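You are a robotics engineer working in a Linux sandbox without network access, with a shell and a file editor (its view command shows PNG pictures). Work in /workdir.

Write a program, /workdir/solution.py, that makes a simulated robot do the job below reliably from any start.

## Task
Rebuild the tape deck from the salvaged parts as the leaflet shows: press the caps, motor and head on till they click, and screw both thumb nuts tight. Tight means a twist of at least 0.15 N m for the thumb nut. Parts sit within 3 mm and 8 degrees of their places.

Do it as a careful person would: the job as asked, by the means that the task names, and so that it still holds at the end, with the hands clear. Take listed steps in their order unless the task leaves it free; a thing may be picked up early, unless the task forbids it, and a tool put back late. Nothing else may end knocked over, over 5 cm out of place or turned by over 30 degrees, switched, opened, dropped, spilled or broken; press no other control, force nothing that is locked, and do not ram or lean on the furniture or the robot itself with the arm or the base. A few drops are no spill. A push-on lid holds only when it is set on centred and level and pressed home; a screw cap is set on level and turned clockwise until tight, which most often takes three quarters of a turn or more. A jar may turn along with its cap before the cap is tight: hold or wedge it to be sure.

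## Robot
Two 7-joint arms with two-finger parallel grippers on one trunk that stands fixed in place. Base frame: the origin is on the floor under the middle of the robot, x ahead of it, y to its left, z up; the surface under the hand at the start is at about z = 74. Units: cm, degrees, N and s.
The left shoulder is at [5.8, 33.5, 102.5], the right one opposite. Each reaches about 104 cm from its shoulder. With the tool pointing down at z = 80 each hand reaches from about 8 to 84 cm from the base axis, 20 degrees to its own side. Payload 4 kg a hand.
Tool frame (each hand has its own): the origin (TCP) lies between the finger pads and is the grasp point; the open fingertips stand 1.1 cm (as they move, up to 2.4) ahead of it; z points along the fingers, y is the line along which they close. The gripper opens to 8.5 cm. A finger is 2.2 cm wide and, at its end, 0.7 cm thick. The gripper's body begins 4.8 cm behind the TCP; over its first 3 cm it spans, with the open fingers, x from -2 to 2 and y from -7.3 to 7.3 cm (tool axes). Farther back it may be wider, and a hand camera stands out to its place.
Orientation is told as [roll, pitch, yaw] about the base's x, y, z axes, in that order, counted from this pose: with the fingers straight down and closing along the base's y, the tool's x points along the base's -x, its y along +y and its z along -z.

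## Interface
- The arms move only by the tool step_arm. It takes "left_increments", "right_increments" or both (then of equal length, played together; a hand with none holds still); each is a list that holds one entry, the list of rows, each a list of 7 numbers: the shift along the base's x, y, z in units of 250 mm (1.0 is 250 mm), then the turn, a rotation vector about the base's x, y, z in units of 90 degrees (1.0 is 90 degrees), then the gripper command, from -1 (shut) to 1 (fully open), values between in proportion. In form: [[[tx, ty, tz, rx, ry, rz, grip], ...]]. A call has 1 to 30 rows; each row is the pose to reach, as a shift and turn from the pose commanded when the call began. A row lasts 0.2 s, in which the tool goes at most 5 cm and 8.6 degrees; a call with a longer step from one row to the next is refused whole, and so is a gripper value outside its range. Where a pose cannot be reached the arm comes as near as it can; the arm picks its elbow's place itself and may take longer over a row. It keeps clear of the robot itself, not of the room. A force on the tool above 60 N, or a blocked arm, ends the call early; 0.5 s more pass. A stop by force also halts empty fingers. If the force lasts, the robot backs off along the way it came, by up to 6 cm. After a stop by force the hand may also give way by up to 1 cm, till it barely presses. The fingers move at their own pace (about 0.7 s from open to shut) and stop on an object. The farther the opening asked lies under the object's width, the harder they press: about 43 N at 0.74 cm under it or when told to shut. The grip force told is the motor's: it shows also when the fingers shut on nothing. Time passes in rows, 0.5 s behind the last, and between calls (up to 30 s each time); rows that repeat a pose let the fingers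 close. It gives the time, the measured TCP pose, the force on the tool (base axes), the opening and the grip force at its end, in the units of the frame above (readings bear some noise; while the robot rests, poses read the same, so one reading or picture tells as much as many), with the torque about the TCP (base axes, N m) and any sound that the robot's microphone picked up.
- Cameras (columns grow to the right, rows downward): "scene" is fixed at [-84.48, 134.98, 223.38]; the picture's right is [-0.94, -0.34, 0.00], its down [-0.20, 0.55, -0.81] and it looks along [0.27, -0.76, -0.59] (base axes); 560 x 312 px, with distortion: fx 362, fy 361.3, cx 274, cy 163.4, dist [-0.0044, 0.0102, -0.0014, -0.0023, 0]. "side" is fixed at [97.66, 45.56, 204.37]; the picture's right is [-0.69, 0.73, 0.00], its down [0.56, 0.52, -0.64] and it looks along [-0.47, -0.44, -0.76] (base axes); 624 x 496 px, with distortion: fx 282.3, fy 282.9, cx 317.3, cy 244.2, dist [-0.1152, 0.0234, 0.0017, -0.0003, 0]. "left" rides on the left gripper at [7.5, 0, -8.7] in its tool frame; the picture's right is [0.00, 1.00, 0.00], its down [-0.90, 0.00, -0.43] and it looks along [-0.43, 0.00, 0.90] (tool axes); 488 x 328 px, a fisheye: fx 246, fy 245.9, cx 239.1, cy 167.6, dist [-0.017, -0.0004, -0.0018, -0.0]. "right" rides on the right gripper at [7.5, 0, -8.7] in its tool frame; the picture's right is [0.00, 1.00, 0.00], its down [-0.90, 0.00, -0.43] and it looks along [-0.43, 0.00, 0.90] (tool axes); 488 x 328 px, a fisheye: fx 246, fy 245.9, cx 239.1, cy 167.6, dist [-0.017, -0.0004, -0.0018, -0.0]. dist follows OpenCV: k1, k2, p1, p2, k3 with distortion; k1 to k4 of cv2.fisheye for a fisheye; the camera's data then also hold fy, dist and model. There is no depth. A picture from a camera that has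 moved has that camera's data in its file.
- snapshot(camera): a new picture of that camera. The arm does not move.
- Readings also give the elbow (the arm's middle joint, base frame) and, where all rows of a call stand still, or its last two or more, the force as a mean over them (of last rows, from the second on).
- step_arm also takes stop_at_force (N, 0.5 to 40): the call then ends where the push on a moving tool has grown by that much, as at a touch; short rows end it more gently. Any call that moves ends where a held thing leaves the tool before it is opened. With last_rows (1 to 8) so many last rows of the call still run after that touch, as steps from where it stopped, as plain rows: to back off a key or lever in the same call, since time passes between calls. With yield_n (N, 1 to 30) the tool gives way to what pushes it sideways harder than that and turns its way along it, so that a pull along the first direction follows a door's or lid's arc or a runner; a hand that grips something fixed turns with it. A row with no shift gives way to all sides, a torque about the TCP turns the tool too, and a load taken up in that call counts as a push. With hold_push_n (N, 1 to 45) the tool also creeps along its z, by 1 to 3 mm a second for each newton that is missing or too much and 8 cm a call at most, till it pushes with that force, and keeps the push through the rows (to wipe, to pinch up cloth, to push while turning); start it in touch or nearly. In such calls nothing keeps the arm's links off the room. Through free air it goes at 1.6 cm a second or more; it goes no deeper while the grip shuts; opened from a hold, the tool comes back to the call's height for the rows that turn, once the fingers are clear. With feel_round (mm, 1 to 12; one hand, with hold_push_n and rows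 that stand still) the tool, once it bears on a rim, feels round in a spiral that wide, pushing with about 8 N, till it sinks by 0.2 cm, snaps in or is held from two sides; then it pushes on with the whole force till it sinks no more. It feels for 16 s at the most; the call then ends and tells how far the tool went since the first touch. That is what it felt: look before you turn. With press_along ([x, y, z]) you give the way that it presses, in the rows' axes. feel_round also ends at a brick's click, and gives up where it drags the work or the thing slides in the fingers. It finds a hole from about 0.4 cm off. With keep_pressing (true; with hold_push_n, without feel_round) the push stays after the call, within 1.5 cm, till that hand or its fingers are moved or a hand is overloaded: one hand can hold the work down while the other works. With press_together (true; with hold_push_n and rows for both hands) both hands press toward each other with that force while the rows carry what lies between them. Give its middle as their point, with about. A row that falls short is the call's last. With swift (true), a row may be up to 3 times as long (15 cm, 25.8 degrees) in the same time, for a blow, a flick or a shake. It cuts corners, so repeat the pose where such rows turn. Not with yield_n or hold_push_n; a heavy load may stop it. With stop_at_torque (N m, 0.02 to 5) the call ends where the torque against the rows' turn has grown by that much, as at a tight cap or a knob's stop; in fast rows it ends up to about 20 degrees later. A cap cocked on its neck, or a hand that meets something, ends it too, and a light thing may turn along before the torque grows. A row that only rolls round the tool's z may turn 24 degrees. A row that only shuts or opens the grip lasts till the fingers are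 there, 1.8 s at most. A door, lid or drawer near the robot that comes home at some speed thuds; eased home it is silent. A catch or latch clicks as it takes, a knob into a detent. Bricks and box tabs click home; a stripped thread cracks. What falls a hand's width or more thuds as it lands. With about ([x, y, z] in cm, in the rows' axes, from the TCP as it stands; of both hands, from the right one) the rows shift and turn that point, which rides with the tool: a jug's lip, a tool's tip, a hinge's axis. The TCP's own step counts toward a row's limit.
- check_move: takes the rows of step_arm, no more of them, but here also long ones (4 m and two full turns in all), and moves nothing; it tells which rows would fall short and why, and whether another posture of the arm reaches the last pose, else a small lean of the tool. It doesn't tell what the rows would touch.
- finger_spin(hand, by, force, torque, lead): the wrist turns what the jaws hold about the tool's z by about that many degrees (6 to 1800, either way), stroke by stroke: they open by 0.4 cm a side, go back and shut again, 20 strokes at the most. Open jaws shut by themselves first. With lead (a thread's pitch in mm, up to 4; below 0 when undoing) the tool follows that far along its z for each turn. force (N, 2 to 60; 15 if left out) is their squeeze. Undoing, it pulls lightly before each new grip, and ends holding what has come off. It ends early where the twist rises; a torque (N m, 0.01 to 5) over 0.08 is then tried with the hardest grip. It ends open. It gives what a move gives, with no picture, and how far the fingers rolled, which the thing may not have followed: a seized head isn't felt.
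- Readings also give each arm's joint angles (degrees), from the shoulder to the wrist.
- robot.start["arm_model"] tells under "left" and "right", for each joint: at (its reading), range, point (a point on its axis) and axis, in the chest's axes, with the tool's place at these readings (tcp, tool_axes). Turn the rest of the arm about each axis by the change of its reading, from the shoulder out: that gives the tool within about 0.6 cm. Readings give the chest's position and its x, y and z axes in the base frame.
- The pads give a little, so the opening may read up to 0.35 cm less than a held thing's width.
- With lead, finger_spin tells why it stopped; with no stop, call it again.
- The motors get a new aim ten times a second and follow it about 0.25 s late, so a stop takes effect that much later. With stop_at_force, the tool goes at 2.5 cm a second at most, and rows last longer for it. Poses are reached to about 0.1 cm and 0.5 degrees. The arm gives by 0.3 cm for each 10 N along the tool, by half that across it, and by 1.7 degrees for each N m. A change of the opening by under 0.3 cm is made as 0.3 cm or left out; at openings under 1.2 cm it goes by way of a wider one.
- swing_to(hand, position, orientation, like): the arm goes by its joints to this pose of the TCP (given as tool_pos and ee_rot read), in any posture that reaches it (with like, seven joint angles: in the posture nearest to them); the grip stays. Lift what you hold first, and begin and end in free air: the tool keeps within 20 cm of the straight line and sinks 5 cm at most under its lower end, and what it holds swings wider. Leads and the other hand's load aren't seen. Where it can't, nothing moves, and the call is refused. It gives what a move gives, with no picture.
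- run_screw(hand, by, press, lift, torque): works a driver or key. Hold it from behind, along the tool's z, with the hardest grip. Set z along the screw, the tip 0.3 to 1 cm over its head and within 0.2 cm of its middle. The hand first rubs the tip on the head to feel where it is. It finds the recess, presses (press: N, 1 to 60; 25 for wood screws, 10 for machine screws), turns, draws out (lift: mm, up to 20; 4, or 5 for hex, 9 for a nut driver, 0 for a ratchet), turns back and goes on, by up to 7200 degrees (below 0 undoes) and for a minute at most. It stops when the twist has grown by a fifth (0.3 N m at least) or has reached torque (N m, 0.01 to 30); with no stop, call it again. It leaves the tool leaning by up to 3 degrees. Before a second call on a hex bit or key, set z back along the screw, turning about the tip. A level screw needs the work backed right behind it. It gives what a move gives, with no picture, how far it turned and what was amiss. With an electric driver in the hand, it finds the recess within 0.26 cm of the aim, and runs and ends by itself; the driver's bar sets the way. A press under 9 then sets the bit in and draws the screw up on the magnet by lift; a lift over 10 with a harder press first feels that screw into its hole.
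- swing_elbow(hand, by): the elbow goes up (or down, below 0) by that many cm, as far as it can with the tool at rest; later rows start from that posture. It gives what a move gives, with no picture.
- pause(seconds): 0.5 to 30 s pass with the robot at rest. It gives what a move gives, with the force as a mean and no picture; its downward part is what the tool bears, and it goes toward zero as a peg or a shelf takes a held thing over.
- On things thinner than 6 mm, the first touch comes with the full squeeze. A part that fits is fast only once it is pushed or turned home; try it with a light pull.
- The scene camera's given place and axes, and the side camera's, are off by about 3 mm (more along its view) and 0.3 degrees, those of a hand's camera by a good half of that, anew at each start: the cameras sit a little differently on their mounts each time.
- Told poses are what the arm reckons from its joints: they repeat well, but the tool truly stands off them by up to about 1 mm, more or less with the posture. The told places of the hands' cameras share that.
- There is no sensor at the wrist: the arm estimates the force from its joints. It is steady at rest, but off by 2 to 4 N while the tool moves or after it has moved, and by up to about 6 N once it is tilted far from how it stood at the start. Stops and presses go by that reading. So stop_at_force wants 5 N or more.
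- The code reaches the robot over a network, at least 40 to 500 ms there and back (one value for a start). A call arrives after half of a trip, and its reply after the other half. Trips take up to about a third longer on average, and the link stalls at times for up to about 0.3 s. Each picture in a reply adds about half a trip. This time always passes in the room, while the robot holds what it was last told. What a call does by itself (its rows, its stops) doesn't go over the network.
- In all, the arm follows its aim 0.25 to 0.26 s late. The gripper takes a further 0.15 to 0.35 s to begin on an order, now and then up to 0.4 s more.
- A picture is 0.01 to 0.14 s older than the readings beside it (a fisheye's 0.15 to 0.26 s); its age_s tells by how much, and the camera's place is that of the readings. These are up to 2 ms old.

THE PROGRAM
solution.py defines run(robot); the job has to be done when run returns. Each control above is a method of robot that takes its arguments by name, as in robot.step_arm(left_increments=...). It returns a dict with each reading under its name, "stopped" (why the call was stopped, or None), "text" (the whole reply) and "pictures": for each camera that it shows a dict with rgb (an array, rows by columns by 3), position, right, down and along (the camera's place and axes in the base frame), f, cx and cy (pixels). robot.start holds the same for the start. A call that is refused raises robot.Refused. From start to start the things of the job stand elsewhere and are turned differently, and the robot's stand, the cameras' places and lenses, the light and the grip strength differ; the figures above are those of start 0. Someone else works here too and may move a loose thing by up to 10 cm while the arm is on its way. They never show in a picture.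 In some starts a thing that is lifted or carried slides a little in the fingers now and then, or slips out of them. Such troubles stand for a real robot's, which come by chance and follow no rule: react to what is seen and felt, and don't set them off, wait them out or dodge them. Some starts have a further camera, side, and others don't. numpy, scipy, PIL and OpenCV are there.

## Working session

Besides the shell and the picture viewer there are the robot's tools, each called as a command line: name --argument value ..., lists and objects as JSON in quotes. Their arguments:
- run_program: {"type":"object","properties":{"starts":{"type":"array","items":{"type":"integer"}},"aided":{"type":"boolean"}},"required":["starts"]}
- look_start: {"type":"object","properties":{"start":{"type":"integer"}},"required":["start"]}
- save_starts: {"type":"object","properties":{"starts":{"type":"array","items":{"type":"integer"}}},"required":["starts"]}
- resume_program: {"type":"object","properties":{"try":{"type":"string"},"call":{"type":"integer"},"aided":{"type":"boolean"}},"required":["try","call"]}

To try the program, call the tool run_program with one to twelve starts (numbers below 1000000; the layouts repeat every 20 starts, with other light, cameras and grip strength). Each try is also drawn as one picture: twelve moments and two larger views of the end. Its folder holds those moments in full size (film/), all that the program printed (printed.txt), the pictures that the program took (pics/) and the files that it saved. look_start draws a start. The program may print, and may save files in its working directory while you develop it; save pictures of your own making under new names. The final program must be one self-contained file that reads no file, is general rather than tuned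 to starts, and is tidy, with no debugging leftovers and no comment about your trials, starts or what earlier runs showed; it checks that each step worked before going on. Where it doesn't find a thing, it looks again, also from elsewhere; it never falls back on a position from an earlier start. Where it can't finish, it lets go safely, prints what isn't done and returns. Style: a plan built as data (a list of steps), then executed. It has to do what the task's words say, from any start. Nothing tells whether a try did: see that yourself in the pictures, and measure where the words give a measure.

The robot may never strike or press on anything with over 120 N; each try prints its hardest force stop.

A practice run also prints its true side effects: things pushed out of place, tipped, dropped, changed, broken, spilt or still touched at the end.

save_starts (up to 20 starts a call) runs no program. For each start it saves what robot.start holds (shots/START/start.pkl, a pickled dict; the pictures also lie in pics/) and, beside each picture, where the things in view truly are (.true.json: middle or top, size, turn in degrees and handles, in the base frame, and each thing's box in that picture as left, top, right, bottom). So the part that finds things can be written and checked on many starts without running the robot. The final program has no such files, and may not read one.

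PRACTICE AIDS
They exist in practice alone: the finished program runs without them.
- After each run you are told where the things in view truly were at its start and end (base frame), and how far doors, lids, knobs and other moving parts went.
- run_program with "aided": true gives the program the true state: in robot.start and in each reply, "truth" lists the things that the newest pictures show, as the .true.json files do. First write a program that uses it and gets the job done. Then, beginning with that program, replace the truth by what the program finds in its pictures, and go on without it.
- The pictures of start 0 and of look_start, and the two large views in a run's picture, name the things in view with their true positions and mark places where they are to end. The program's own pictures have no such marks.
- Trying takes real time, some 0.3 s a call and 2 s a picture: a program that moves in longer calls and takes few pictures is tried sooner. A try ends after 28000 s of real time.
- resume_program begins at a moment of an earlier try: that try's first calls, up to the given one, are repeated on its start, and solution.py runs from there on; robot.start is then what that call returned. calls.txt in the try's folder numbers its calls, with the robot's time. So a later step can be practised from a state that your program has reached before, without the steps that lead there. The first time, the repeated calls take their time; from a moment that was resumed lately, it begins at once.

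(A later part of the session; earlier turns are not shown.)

```bash
cd /workdir; cat src/p8_work.py
```

```text
# ---------------------------------------------------------------- doing the steps

class Fitter:
    ATTEMPTS = 20       # moves of a part and fresh starts, for each step
    TWIST = .25         # N m to which a nut is tightened
    PUSHES = (15, 22, 30, 38, 45, 45)

    def __init__(self, robot):
        self.arms = [Arm(robot, 'left'), Arm(robot, 'right')]
        self.bench = Bench()
        self.rover = Rover(self.arms, self.bench)
        self.planner = Planner(self.arms, self.bench)
        self.hop = None

    def fit(self, step):
        """Does one step, starting afresh after a setback."""
        setbacks = 0
        for _ in range(self.ATTEMPTS):
            try:
                arm = self.fetch(step)
                self.carry(arm)
                if self.hop.final:
                    return self.install(arm, step)
                self.set_down(arm, self.hop.put)
            except Setback as setback:
                print(f'{step.kind.name}: {setback}')
                self.recover()
                setbacks += 1
                if setbacks > 2:
                    self.bench.fallen.add(step.kind.name)
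        raise Stuck('too many setbacks')

    def inspect(self, view, part):
        """The part as a close view shows it."""
        near = [other for other in self.bench.well_seen(part.kind) if apart(other.middle, part.middle) < 2.5]
        if view is None or not near:
            raise Setback('it is not where it was')
        part = min(near, key=lambda other: apart(other.middle, part.middle))
        if not isinstance(part, StrayBrace):
            part.pose = refine([view], part.kind, part.pose, sliding(part.kind, part.pose), self.bench.solids(but=part))
        part.seen_from = 0
        return part

    def choose(self, step):
        """The part to take for a step; sets the hop that it is to make."""
        seat, self.hop = self.planner.seat_poses(step)[0].pos, None
        parts = sorted(self.rover.find(step.kind),
                       key=lambda part: (not part.astray, apart(part.middle, seat) + part.seen_from))
        if not parts and step.kind.name in self.bench.fallen:
            raise Stuck('it was not found')
        if not parts:
            self.bench.fallen.add(step.kind.name)
            raise Setback('it was not found standing as it came')
        for part in parts:
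            if part.kind is BRACE and not part.astray:
                across = bearing(part.pose.rot[:, 0]) + np.array([-90, 90])
                part = self.inspect(self.rover.look_at(part.middle, 11, across, part), part)
            self.hop = self.planner.next_hop(part, step)
            if self.hop:
                return part
        if parts[0].seen_from == 0:
            self.draw_out(parts[0])
            raise Setback('no hand could take it where it lay')
        self.inspect(self.rover.look_at(parts[0].middle, 8, afresh=parts[0]), parts[0])
        return self.choose(step)

    def draw_out(self, part):
        """Drags a hemmed-in part a little way into the open."""
        drag = self.planner.drag(part)
        if drag is None:
            raise Stuck('no hand can take it')
        arm, tool, shift = drag
        self.bench.fallen.add(part.kind.name)
        self.rover.travel(arm, backed(tool, 2), 0)
        arm.feel(backed(tool, -.8), 6)
        arm.follow(line(arm.tool, arm.tool.shifted(shift), .25), hold_push_n=6, stop_at_force=20)
        part.pose = part.pose.shifted(shift / 2)
        self.bench.miss(part)

    def fetch(self, step):
        """Looks closely at a part for the step and takes hold of it; gives the arm that holds it."""
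        part = self.choose(step)
        for looks in range(4):
            arm, grasp = self.hop.grasp.arm, self.hop.grasp
            self.rover.travel(arm, grasp.stand_off, grasp.opening)
            view = arm.look()
            self.bench.observe(view, None if part.kind is BRACE else part)
            part = self.inspect(view, part)
            if looks < 2 or apart(part.pose.pos, grasp.tool(grasp.held.pos)) > .15:
                self.hop = self.planner.next_hop(part, step)
            if self.hop is None:
                raise Setback('it lies awkwardly')
            grasp = self.hop.grasp
            if (grasp.arm is arm and np.linalg.norm(arm.tool.pos - grasp.stand_off.pos) < 2.5
                    and angle(arm.tool.rot, grasp.tool.rot) < 32):
                self.pick(part, grasp)
                return arm
        raise Setback('it would not stay put')

    def pick(self, part, grasp):
        arm = grasp.arm
        arm.grip(grasp.opening)
        arm.go(grasp.stand_off, within=.08)
        if arm.feel(grasp.tool, 9, .5):
            raise Setback('the fingers met something on their way in')
        arm.grip(0)
        if not (arm.opening > .55 if part.astray else -.4 < arm.opening - grasp.width < .25):
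            raise Setback('the fingers did not close on it')
        self.bench.parts.remove(part)
        arm.load = Part(part.kind, Pose(arm.tool.inverse()(part.pose.pos), grasp.held.rot), astray=part.astray)
        if self.hop.final:
            self.check_hold(arm, arm.look(), 1 / 2)

    @staticmethod
    def check_hold(arm, view, weight):
        """Corrects where the part sits in the jaws by a view; a clear slide counts in full."""
        held = arm.load.pose.shifted(Y * (view.jaw_middle() - arm.load.pose.pos))
        if arm.load.kind is not BRACE:
            seen = refine([view], arm.load.kind, arm.tool @ held, [(.04 * arm.tool.rot[:, 0], np.zeros(3))])
            slide = arm.tool.inverse()(seen.pos) - held.pos
            held = held.shifted(slide * (1 if abs(slide[0]) > .2 else weight))
        arm.load.pose = held

    def carry(self, arm):
        opening = arm.opening
        for pose in self.hop.route:
            arm.go(pose)
            if abs(arm.opening - opening) > .12:
                self.bench.fallen.add(arm.load.kind.name)
                raise Setback('it has shifted in the fingers')

    def release(self, arm):
        arm.load = None
        arm.grip(max(arm.opening, self.hop.grasp.width) + RELEASE)

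    def set_down(self, arm, put, anyhow=False):
        """Lowers the held part on to the bench and lets go of it."""
        arm.feel(put.shifted(.8 * UP), 8, .5) or arm.feel(put.shifted(-.1 * UP), 8, .15)
        if arm.tool.pos[2] > put.pos[2] + .9 and not (anyhow or arm.load.astray):
            raise Setback('something is in the way of setting it down')
        part = Part(arm.load.kind, arm.tool @ arm.load.pose, 30)
        lean = 90 * round(part.lean / 90)
        heading = bearing(part.pose.rot[:, 2]) if lean == 90 else bearing(part.pose.rot[:, 1]) - 90
        part.pose = resting(part.kind, part.middle, max(self.bench.level, part.pose.pos[2] * (part.kind is BRACE)),
                            heading, lean)
        on_edge = part.kind is BRACE and arm.opening < 1.6
        self.release(arm)
        self.bench.parts.append(part)
        self.bench.miss(part)
        if on_edge and part.middle[2] < self.bench.level + 1.6:
            self.tip_over(arm)
        arm.go(backed(arm.tool, 4), 1.5)

    def tip_over(self, arm):
        """Pushes the brace, which stands on its edge between the fingers, over on to its face."""
        arm.grip(4)
        tips = arm.tool(UP * fingertip(4))
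        tool = Pose(np.array([*tips[:2], self.bench.level + 1.3 + fingertip(4)]), levelled(arm.tool.rot))
        arm.go(tool)
        arm.feel(tool.shifted(3 * tool.rot[:, 1]), 12, .5)

    def install(self, arm, step):
        """Seats the held part, makes it fast and checks that it is home."""
        self.seat(arm, step)
        hold, load = arm.tool, arm.load
        if step.finish == 'screw':
            self.screw(arm)
        self.release(arm)
        proud = self.press(arm, step, hold(X * load.pose.pos))
        if proud < -.3:
            arm.dropped = Part(step.kind, hold @ load.pose)
            raise Setback('it is not on its seat')
        if proud > .2 or step.finish == 'click' and not arm.clicked:
            self.take_off(arm, step, hold, load, proud)
            raise Setback('it did not go home')
        self.bench.wanted.remove(step.kind)
        self.bench.fixed = placed(step.kind.solids, self.planner.seat_poses(step)[0]) + self.bench.fixed

    def seat(self, arm, step):
        """Lowers the held part on to its pin or into its socket."""
        seat = self.hop.put @ self.hop.grasp.held
        arm.go(self.hop.put.shifted(UP * (step.entry + .6)), 1.5)
        view = arm.look()
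        self.check_hold(arm, view, 1 / 3)
        put = seat.shifted(deck_error(view, self.bench.deck)) @ arm.load.pose.inverse()
        arm.go(put.shifted(UP * (step.entry + .4)), within=.045)
        force = 20 if step.kind.radius > 2.6 else 8 if step.finish == 'screw' else 12
        entered = put.pos[2] + step.entry - min(.25, step.entry / 5)
        arm.clicked = False
        arm.feel(put.shifted(-1.5 * UP), force)
        if arm.tool.pos[2] > entered:
            arm.push(10, rows=3, feel_round=4)
            arm.feel(Pose(np.array([*arm.tool.pos[:2], put.pos[2] - 1.5]), arm.tool.rot), force)
        if arm.tool.pos[2] > entered:
            raise Setback('it did not go on')

    def screw(self, arm):
        arm.load, axis = None, arm.tool.pos[:2]
        for _ in range(8):
            height = arm.tool.pos[2]
            stopped = arm.command('finger_spin', hand=arm.name, by=1440, force=15, torque=self.TWIST, lead=1.)
            arm.asked = arm.opening
            if 'torque asked for' in stopped:
                return
            if stopped:                             # a fresh, level hold
                self.release(arm)
                level = levelled(arm.tool.rot)
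                arm.go(Pose(np.array([*axis, arm.tool.pos[2]]), level), within=.1)
                arm.feel(Pose(np.array([*axis, height]), level), 9)
        raise Stuck('it does not get tight')

    def unscrew(self, arm):
        for _ in range(5):
            arm.command('finger_spin', hand=arm.name, by=-1440, force=30, lead=-1.)
            if arm.opening < self.hop.grasp.width + .3:
                return
        raise Stuck('it neither goes home nor comes off')

    def press(self, arm, step, spot):
        """Presses the seated part with the fingertips; gives how far it then stands above its seat."""
        top = self.bench.deck(step.seat)[2] + step.kind.height + fingertip(step.kind.straddle)
        home = Pose(np.array([*spot[:2], top]), levelled(arm.tool.rot))
        above = home.shifted(UP * (step.entry + .3 if arm.tool.pos[2] > self.hop.put.pos[2] + .5 else 1))
        arm.go(Pose(np.array([*arm.tool.pos[:2], above.pos[2]]), home.rot), 1.5)
        arm.grip(step.kind.straddle)

        def gauge():
            arm.go(above, within=.08)
            arm.feel(home.shifted(-UP), 7, .12)
            return arm.tool.pos[2] - top

        def is_home():
            return arm.clicked if step.finish == 'click' else arm.tool.pos[2] - top < .15

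        proud = gauge()
        if proud > -.3 and not is_home():
            for force in self.PUSHES:
                arm.push(force, aside=1.3 * (home.pos - arm.tool.pos) * (1, 1, 0))
                if is_home():
                    break
            proud = gauge()
        arm.go(above.shifted(UP))
        return proud

    def take_off(self, arm, step, hold, load, proud):
        """Takes hold again of a part that stands proud of its seat."""
        hold = Pose(np.array([*hold.pos[:2], self.hop.put.pos[2] + proud]), hold.rot)
        arm.grip(self.hop.grasp.width + RELEASE)
        arm.go(Pose(np.array([*hold.pos[:2], arm.tool.pos[2]]), hold.rot), within=.1)
        arm.feel(hold, 9)
        if step.finish == 'screw':
            self.unscrew(arm)
        arm.grip(0)
        arm.load = load

    def put_back(self, arm):
        """Takes the held part back the way it came."""
        arm.follow([arm.tool] * 4)
        route = self.hop.route
        arm.go(arm.tool.shifted(UP * max(route[0].pos[2] - arm.tool.pos[2], 0)), 1.5)
        arm.go(route[0])
        if arm.load.astray:
            arm.go(route[1])
        self.set_down(arm, self.hop.put if arm.load.astray else self.hop.grasp.tool)

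    def put_down(self, arm):
        """Lowers the held part where it is, on to whatever is there."""
        lowest = (arm.tool @ arm.load.pose)(load_skin(arm.load.kind, Pose(np.zeros(3))))[:, 2].min()
        self.set_down(arm, arm.tool.shifted(UP * (self.bench.level - lowest)), anyhow=True)

    def back_out(self, arm):
        if arm.asked == 0 and arm.opening > .5:
            arm.grip(arm.opening + RELEASE)
        if arm.tool.pos[2] < self.bench.level + self.bench.low:
            arm.go(backed(arm.tool, 3), 1.5)

    def recover(self):
        """Gets the hands empty and out into clear air."""
        if self.hop:
            self.planner.failed.append(self.hop.grasp)
        for arm in self.arms:
            for action, loaded in ((self.put_back, True), (self.put_down, True), (self.back_out, False)):
                try:
                    if bool(arm.load) == loaded and not arm.parked:
                        action(arm)
                except Setback as setback:
                    print(f'{arm.name} hand: {setback}')
            if arm.dropped:
                self.bench.miss(arm.dropped)
                self.bench.fallen.add(arm.dropped.kind.name)
                arm.dropped = None
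        self.bench.unsettle()

    def clear_away(self):
        self.recover()
        for arm in self.arms:
            try:
                if not arm.parked:
                    self.rover.park(arm)
            except Setback as setback:
                print(f'{arm.name} hand: {setback}')


def run(robot):
    fitter, steps = Fitter(robot), list(PLAN)
    try:
        fitter.rover.get_bearings()
        while steps:
            fitter.fit(steps[0])
            steps.pop(0)
    except (Setback, Stuck) as trouble:
        print(f'Stopped at the {steps[0].kind.name}: {trouble}')
    fitter.clear_away()
    print('Not done: ' + ', '.join(step.kind.name for step in steps) if steps else 'The tape deck is rebuilt.')
```

```bash
cd /workdir; cat src/p1_base.py; cat src/p4_arm.py
```

```text
"""Rebuilds the tape deck from its loose parts, in the order of the leaflet.

The hand cameras map the bench, find the chassis and calibrate themselves on the marks of
its plate. PLAN is then worked off: each part is looked at closely, picked, turned upright
or passed on by way of the bench if need be, lowered on to its seat and checked by touch.
Units are cm, degrees and N.
"""
from dataclasses import dataclass
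from functools import cache, cached_property, partial
from heapq import heapify, heappop, heappush
from itertools import islice, product
from typing import NamedTuple

import cv2
import numpy as np
from scipy.optimize import least_squares
from scipy.spatial.transform import Rotation


# ---------------------------------------------------------------- geometry

X, Y, UP = np.eye(3)


def turn(axis, degrees):
    return cv2.Rodrigues(np.asarray(axis, float) * np.radians(degrees))[0]


def wrap(degrees):
    return (degrees + 180.0) % 360.0 - 180.0


def bearing(vector):
    return np.degrees(np.arctan2(vector[1], vector[0]))


def apart(a, b):
    """Distance between two points as seen from above."""
    return float(np.hypot(a[0] - b[0], a[1] - b[1]))


class Pose(NamedTuple):
    pos: np.ndarray
    rot: np.ndarray = np.eye(3)

    def __call__(self, points):
        return np.asarray(points, float) @ self.rot.T + self.pos

    def __matmul__(self, other):
        return Pose(self(other.pos), self.rot @ other.rot)

    def inverse(self):
        return Pose(-self.pos @ self.rot, self.rot.T)

    def shifted(self, by):
        return Pose(self.pos + by, self.rot)


class Solid(NamedTuple):
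    """A box, or a cylinder round its z, with the materials of its sides and ends."""
    pose: Pose
    half: np.ndarray
    round: bool
    side: str = ''
    end: str = ''

    def at(self, pose):
        return self._replace(pose=pose @ self.pose)

    def corners(self):
        return self.pose(np.array(list(product((-1, 1), repeat=3))) * self.half)

    def distance(self, points):
        local = np.abs((points - self.pose.pos) @ self.pose.rot)
        out = local - self.half
        if self.round:
            out[..., :2] = (np.hypot(local[..., 0], local[..., 1]) - self.half[0])[..., None]
            out = out[..., 1:]
        return np.linalg.norm(np.maximum(out, 0), axis=-1) + np.minimum(out.max(-1), 0)

    def skin(self, spacing):
        """Points on the surface."""
        ticks = [np.linspace(-1, 1, int(np.ceil(2 * half / spacing)) + 1) for half in self.half]
        grid = np.array([point for point in product(*ticks) if max(map(abs, point)) == 1])
        if self.round:
            grid[:, :2] *= (np.abs(grid[:, :2]).max(1) / (np.hypot(grid[:, 0], grid[:, 1]) + 1e-9))[:, None]
        return self.pose(grid * self.half)


def block(size_x, size_y, low, high, side='', end='', at=(0, 0)):
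    middle = Pose(np.array([*at, (low + high) / 2], float))
    return Solid(middle, np.array([size_x, size_y, high - low]) / 2, False, side, end or side)


def disc(radius, low, high, side='', end='', at=(0, 0)):
    return block(2 * radius, 2 * radius, low, high, side, end, at)._replace(round=True)


def bore(radius, height, at=(0, 0)):
    return disc(radius, -0.01, height + 0.01, 'hole', at=at)


def placed(solids, pose):
    return [solid.at(pose) for solid in solids]


# ---------------------------------------------------------------- the kit, as the leaflet shows it

class Kind(NamedTuple):
    """A part in its own frame: z up as it sits in the deck, the origin in its underside."""
    name: str
    solids: tuple
    grips: tuple            # (width, lowest, highest) of each stretch that the jaws may hold
    height: float           # of the face that is pressed or felt
    lies: bool = False      # comes lying on its side
    symmetry: int = 15      # a turn about its z that changes nothing
    straddle: float = .95   # the opening at which the fingertips press it, clear of its pin

    @property
    def radius(self):
        return max(solid.half[1] for solid in self.solids)

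    @property
    def length(self):
        return max(solid.pose.pos[2] + solid.half[2] for solid in self.solids)


IDLER = Kind('idler gear', (disc(1.65, 0, .5, 'cream'), disc(.8, .5, 2., 'cream'), bore(.32, 2.)),
             ((1.6, .5, 2.),), 2.)
REEL = Kind('reel table', (disc(2.45, 0, .5, 'black'), disc(2.1, .5, .8, 'black'),
                           disc(1.1, .8, 2.2, 'white'), bore(.33, 2.2)), ((2.2, .8, 2.2),), 2.2)
REEL_CAP = Kind('reel cap', (disc(.8, 0, 1.3, 'red'), bore(.3, .9)), ((1.6, 0, 1.3),), 1.3, straddle=0)
MOTOR = Kind('motor', (disc(1.25, 0, .4, 'black'), disc(1.24, .4, 2.8, 'steel'),
                       disc(.1, 2.8, 3.6, 'steel')), ((2.5, .75, 2.8),), 2.8, lies=True)
CAM = Kind('cam gear', (disc(2.25, 0, .6, 'white'), disc(1.8, .6, .9, 'white'),
                        disc(.85, .9, 2.1, 'white'), bore(.33, 2.1)), ((1.7, .9, 2.1),), 2.1)
FLYWHEEL = Kind('flywheel', (disc(2.4, 0, 1.2, 'brass'), disc(.7, 1.2, 2.2, 'steel'), bore(.33, 2.2)),
                ((4.8, 0, 1.2), (1.4, 1.2, 2.2)), 2.2)
HEAD = Kind('audio head', (block(1.6, 1.6, 0, 1.3, 'blue'), block(1.5, 1.5, 1.3, 2.6, 'steel')),
            ((1.6, .75, 2.6),), 2.6, lies=True, symmetry=90, straddle=0)
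PINCH = Kind('pinch roller', (disc(.95, 0, 2.1, 'black'), bore(.3, 2.1)), ((1.9, 0, 2.1),), 2.1)
GUIDE = Kind('guide roller', (disc(.75, 0, .25, 'brass'), disc(.68, .25, 2.15, 'white'),
                              disc(.75, 2.15, 2.4, 'brass'), bore(.29, 2.4)), ((1.5, 0, 2.4),), 2.4)
LOWER_DRUM = Kind('lower drum', (disc(2.7, 0, 1.8, 'steel'), bore(.44, 1.8)), ((5.4, 0, 1.8),), 1.8, straddle=1.6)
UPPER_DRUM = Kind('upper drum', (disc(2.7, 0, 1.55, 'steel'), disc(2., 1.55, 1.6, 'green'),
                                 bore(.44, 1.6)), ((5.4, 0, 1.6),), 1.6, straddle=1.6)
DRUM_CAP = Kind('drum cap', (disc(1.1, 0, 1.4, 'yellow'), bore(.38, 1.)), ((2.2, 0, 1.4),), 1.4, straddle=0)
BRACE = Kind('cross brace', (block(26, 2, 0, .8, 'steel'), bore(.36, .8, (-11.8, 0)),
                             bore(.36, .8, (11.8, 0))), ((2., -.55, .8),), .8, symmetry=180)
NUT = Kind('thumb nut', (disc(.8, 0, .3, 'brass'), disc(1.27, .3, 1.5, 'brass'), bore(.33, 1.5)),
           ((2.5, .1, 1.5),), 1.5)


class Step(NamedTuple):
    """One part and its seat in the chassis frame (origin: the middle of the plate's top)."""
    kind: Kind
    seat: tuple             # where the part's origin ends
    rim: float              # height of the pin's tip or the socket's rim
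    finish: str             # 'rest', 'click' or 'screw'

    @property
    def entry(self):
        """How far the part sinks from where it meets the rim."""
        return self.rim - self.seat[2]


PLAN = [
    Step(IDLER, (-4, 1.8, 0), 2.1, 'rest'),
    Step(IDLER, (-4, -1.8, 0), 2.1, 'rest'),
    Step(REEL, (-4, 6.2, 0), 3.15, 'rest'),
    Step(REEL, (-4, -6.2, 0), 3.15, 'rest'),
    Step(REEL_CAP, (-4, 6.2, 2.25), 3.15, 'click'),
    Step(REEL_CAP, (-4, -6.2, 2.25), 3.15, 'click'),
    Step(MOTOR, (0, 10.5, 0), .7, 'click'),
    Step(CAM, (5.4, 9.5, 0), 2.2, 'rest'),
    Step(FLYWHEEL, (5.6, -10, 0), 3., 'rest'),
    Step(HEAD, (6.2, -4.8, 0), .7, 'click'),
    Step(PINCH, (.45, -9.8, 0), 2.4, 'rest'),
    Step(GUIDE, (1.8, 5.8, 0), 2.55, 'rest'),
    Step(GUIDE, (1.8, -4.8, 0), 2.55, 'rest'),
    Step(LOWER_DRUM, (4.4, .5, 0), 4.45, 'rest'),
    Step(UPPER_DRUM, (4.4, .5, 1.8), 4.45, 'rest'),
    Step(DRUM_CAP, (4.4, .5, 3.45), 4.45, 'click'),
    Step(BRACE, (-4, 0, 4.), 5.9, 'rest'),
    Step(NUT, (-4, 11.8, 4.8), 5.9, 'screw'),
    Step(NUT, (-4, -11.8, 4.8), 5.9, 'screw'),
]
KINDS = list({step.kind.name: step.kind for step in PLAN}.values())

PLATE_HEIGHT = 2.6
BOARD = block(19.6, 29.6, -PLATE_HEIGHT, -1.3)
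CHASSIS = (
    [BOARD, block(17, 26, -1.3, 0), disc(1.6, 0, .7, at=(0, 10.5)),
     block(2.25, 2.25, 0, .7, at=(6.2, -4.8))]
    + [disc(radius, 0, top, at=(-4, y)) for y in (-11.8, 11.8) for radius, top in ((.6, 4.), (.25, 5.9))]
    + [disc(.3, 0, step.rim, at=step.seat[:2]) for step in PLAN if step.seat[2] == 0 and step.rim > 1])
CRADLE_HEIGHT = 1.4     # the brace comes lying on a cradle
CRADLE = ([block(1.2, 4.2, -CRADLE_HEIGHT, 0, at=(x, 0)) for x in (-6.5, 6.5)]
          + [block(13, 1.6, -CRADLE_HEIGHT, -.8)])

# Dark marks on the plate: x, y and half the length of a slot (0 for a dot).
MARKS = np.array([
    (7.01, 9.41, 0), (6.01, 9.26, 0), (4.73, 2.58, 0), (4.3, -.47, 0), (5.29, -1.4, 0), (6.19, -7.31, 0),
    (-.04, -7.66, 0), (-1.49, -.34, 0), (-3.58, -2.3, 0), (-2.87, -10.89, 0), (-4.28, -9.11, 0),
    (-6.56, 4.31, 0), (6.79, 7.05, .375), (3.07, 5.32, .375), (-.19, 3.34, .375), (-2.44, 5, .375),
    (2.44, -4.78, .375), (1.41, -3.67, .375), (.63, -5, .375), (.92, -8.76, .375), (-1.77, -9.46, .375),
    (-5.37, -4.48, .375), (-5.9, 6.72, .375)])


# ---------------------------------------------------------------- the gripper's shape

def fingertip(opening):
    """How far the fingertips stand ahead of the TCP."""
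    return np.sqrt(5.7 ** 2 - (opening / 2 - .6) ** 2) - 3.28


def finger_solids(opening):
    """Pads, ribs, knuckles and links in the tool frame."""
    tip, gap, solids = fingertip(opening), opening / 2, []
    for inner, outer, wide, low, high in ((gap, gap + .75, 2.2, tip - .8, tip),
                                          (gap, gap + 1.4, 2.2, tip - 3.8, tip - .8),
                                          (gap, min(gap + 3.5, 7.3), 3.2, tip - 5.2, tip - 3.8),
                                          (min(gap, 1.6), min(gap + 5.2, 7.3), 3.9, -5.2, tip - 5.2)):
        solids += [block(wide, outer - inner, low, high, at=(0, side * (inner + outer) / 2))
                   for side in (-1, 1)]
    return solids


BODY = [block(4, 14.6, -7.8, -5.2), block(7.4, 5, -11.5, -7.2, at=(6, 0)), disc(4.2, -11.5, -7.8)]
WRIST = disc(4.9, -37, -11.5)


@cache
def hand_skin(*openings):
    """Points on the fingers at each of these openings, and on the body, the camera and the wrist."""
    fingers = [solid.skin(.55 if number < 4 else 1.) for opening in openings
               for number, solid in enumerate(finger_solids(opening))]
    return np.concatenate(fingers + [solid.skin(1.1) for solid in BODY] + [WRIST.skin(1.5)])


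# ---------------------------------------------------------------- the arms

DOWN = np.diag([-1., 1., -1.])
WIDE = 8.5


class Setback(Exception):
    """Something did not work; the step is tried afresh."""


class Stuck(Exception):
    """The job cannot go on."""


def attitude(yaw, tilt=0.):
    """The tool's axes; a positive tilt lays the hand back with its camera uppermost."""
    return turn(UP, yaw) @ turn(Y, tilt) @ DOWN


def levelled(rot):
    """The tool's axes with the same closing direction, but pointing straight down."""
    return attitude(bearing(rot[:, 1]) - 90)


def backed(tool, by):
    return tool.shifted(-tool.rot[:, 2] * by)


def rotation(start, end):
    """The rotation vector, in degrees, from one set of axes to another."""
    return Rotation.from_matrix(end @ start.T).as_rotvec(degrees=True)


def angle(start, end):
    return np.degrees(np.arccos(np.clip(((start * end).sum() - 1) / 2, -1, 1)))


def line(start, end, stride=3.):
    """Evenly spaced poses after `start` up to `end`."""
    shift, spin = end.pos - start.pos, rotation(start.rot, end.rot)
    count = int(np.ceil(max(np.linalg.norm(shift) / stride, np.linalg.norm(spin) / 6, 1)))
    return [Pose(start.pos + shift * share, turn(spin, share) @ start.rot)
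            for share in np.arange(1, count + 1) / count]


class Chain:
    """An arm's joints: where they put the tool, and which angles a pose or a path needs."""

    def __init__(self, model, chest):
        self.zero, self.limits = np.array(model['at']), np.array(model['range'], float)
        self.limits[3, 0] = 12                      # a straighter elbow moves badly
        self.points, self.axes = chest(model['point']), np.array(model['axis']) @ chest.rot.T
        self.axes /= np.linalg.norm(self.axes, axis=1)[:, None]
        self.tool = chest @ Pose(np.array(model['tcp']), np.array(model['tool_axes']).T)
        self.hand = np.linalg.norm(self.tool.pos - self.points[5])

    def forward(self, angles):
        """The tool's pose, and a point and the axis of each joint."""
        link, points, axes = Pose(np.zeros(3)), [], []
        for point, axis, change in zip(self.points, self.axes, angles - self.zero):
            points.append(link(point))
            axes.append(link.rot @ axis)
            rot = turn(axis, change)
            link = link @ Pose(point - rot @ point, rot)
        return link @ self.tool, np.array(points), np.array(axes)

    def wrist(self, tool):
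        """The wrist's place relative to the shoulder."""
        return backed(tool, self.hand).pos - self.points[1]

    def slack(self, angles):
        return min((angles - self.limits[:, 0]).min(), (self.limits[:, 1] - angles).min())

    def is_sound(self, angles):
        """Whether a posture keeps off the joints' limits and off a straight wrist, which moves badly."""
        return angles is not None and self.slack(angles) > 4 and abs(angles[5]) > 17

    def solve(self, angles, goal, free=np.ones(7)):
        for _ in range(25):
            tool, points, axes = self.forward(angles)
            error = np.r_[goal.pos - tool.pos, 30 * np.radians(rotation(tool.rot, goal.rot))]
            if np.linalg.norm(error) < .15:
                return angles
            slopes = np.c_[np.cross(axes, tool.pos - points), 30 * axes].T * free
            change = np.degrees(slopes.T @ np.linalg.solve(slopes @ slopes.T + np.eye(6), error))
            angles = angles + change / max(1, np.abs(change).max() / 25)
        return None

    def posture(self, goal):
        """The angles that reach a pose with the elbow straight up, or None."""
        wrist = self.wrist(goal)
        if not 25 < np.linalg.norm(wrist) < 73.5:
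            return None
        angles = np.array([bearing(wrist) * self.axes[0, 2], 35, 0, 75, 0, 70, 0])
        tool, _, axes = self.forward(angles)
        angles[6] = np.degrees(np.arctan2(np.cross(tool.rot[:, 1], goal.rot[:, 1]) @ axes[6],
                                          tool.rot[:, 1] @ goal.rot[:, 1]))
        angles = self.solve(angles, goal, free=np.arange(7) != 2)
        return wrap(angles) if angles is not None and self.is_sound(wrap(angles)) else None

    def trace(self, angles, path):
        """The postures that the arm takes along a path of rows, or None where it would fall short."""
        postures = [angles]
        for pose in path:
            angles = self.solve(angles, pose)
            if not self.is_sound(angles) or np.abs(angles - postures[-1]).max() > 25:
                return None
            postures.append(angles)
        return postures


class Arm:
    """One hand's controls and readings, in the frame that both hands share."""

    def __init__(self, robot, name):
        self.robot, self.name, self.side = robot, name, 1 if name == 'left' else -1
        self.reply = start = robot.start
        chest = Pose(np.array(start['chest position']), np.array(start['chest axes']).T)
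        self.chain = Chain(start['arm_model'][name], chest)
        self.camera = Camera(start['pictures'][name])
        self.offset = np.zeros(3)           # from this arm's readings to the shared frame
        self.asked = WIDE
        self.load = None                    # the part in the jaws, with its pose in the tool frame
        self.dropped = None                 # a part that has left the jaws, where it was last held
        self.parked = self.clicked = False

    def reading(self, what):
        return np.array(self.reply[f'{self.name}_{what}'], float)

    @property
    def tool(self):
        rot = Rotation.from_euler('xyz', self.reading('ee_rot'), degrees=True).as_matrix() @ DOWN
        return Pose(self.reading('tool_pos') + self.offset, rot)

    @property
    def angles(self):
        return self.reading('joint angles')

    @property
    def opening(self):
        return float(self.reading('width'))

    def effort(self, rot):
        """A small cost for calling on this hand with these axes."""
        return .3 if self.parked else angle(self.tool.rot, rot) / 500

    def view(self, picture):
        return View(self.camera, picture, self.offset, self.tool, self.opening)

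    def look(self):
        return self.view(self.robot.snapshot(camera=self.name)['pictures'][self.name])

    def command(self, control, **arguments):
        """Calls a control; gives why it stopped, if it did."""
        try:
            self.reply = getattr(self.robot, control)(**arguments)
        except self.robot.Refused as refusal:
            raise Setback(f'a move was refused ({refusal})') from None
        self.clicked |= any(sound in str(self.reply.get('heard')) for sound in ('snap', 'click'))
        if self.load and self.opening < .5:
            self.dropped, self.load = Part(self.load.kind, self.tool @ self.load.pose), None
            raise Setback('it slipped out of the fingers')
        return self.reply['stopped'] or ''

    def follow(self, path, **options):
        """Plays poses as rows; gives whether a touch that was asked for ended them."""
        base = self.tool
        while path:
            poses, path = path[:26], path[26:]
            rows = [[*(pose.pos - base.pos) / 25, *rotation(base.rot, pose.rot) / 90, 2 * self.asked / WIDE - 1]
                    for pose in poses]
            stopped = self.command('step_arm', **{f'{self.name}_increments': [np.array(rows).tolist()]}, **options)
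            if stopped and options and 'left the tool' not in stopped:
                return True
            if stopped:
                raise Setback(stopped)
            base = poses[-1]
        return False

    def go(self, goal, stride=3., within=.3):
        """Goes straight to a pose, and takes out what error is left beyond `within`."""
        for _ in range(4):
            self.follow(line(self.tool, goal, stride) + [goal])
            error = np.r_[(self.tool.pos - goal.pos) * (1, 1, .5), angle(self.tool.rot, goal.rot) / 8]
            if np.linalg.norm(error) < within:
                return
        if np.linalg.norm(error) > .5:
            raise Setback('the arm fell short')

    def feel(self, goal, force, stride=.2):
        """Goes slowly toward a pose; gives whether something stopped the hand on the way."""
        return self.follow(line(self.tool, goal, stride) + [goal], stop_at_force=force)

    def push(self, force, aside=0., rows=8, **options):
        self.follow([self.tool.shifted(aside)] * rows, hold_push_n=force, **options)

    def grip(self, opening):
        if abs(opening - self.asked) > .05:
            self.asked = float(np.clip(opening, 0, WIDE))
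            self.follow([self.tool] * 2)

    def swing(self, goal, angles):
        stopped = self.command(
            'swing_to', hand=self.name, position=(goal.pos - self.offset).tolist(), like=angles.tolist(),
            orientation=Rotation.from_matrix(goal.rot @ DOWN).as_euler('xyz', degrees=True).tolist())
        if stopped:
            raise Setback(stopped)
```

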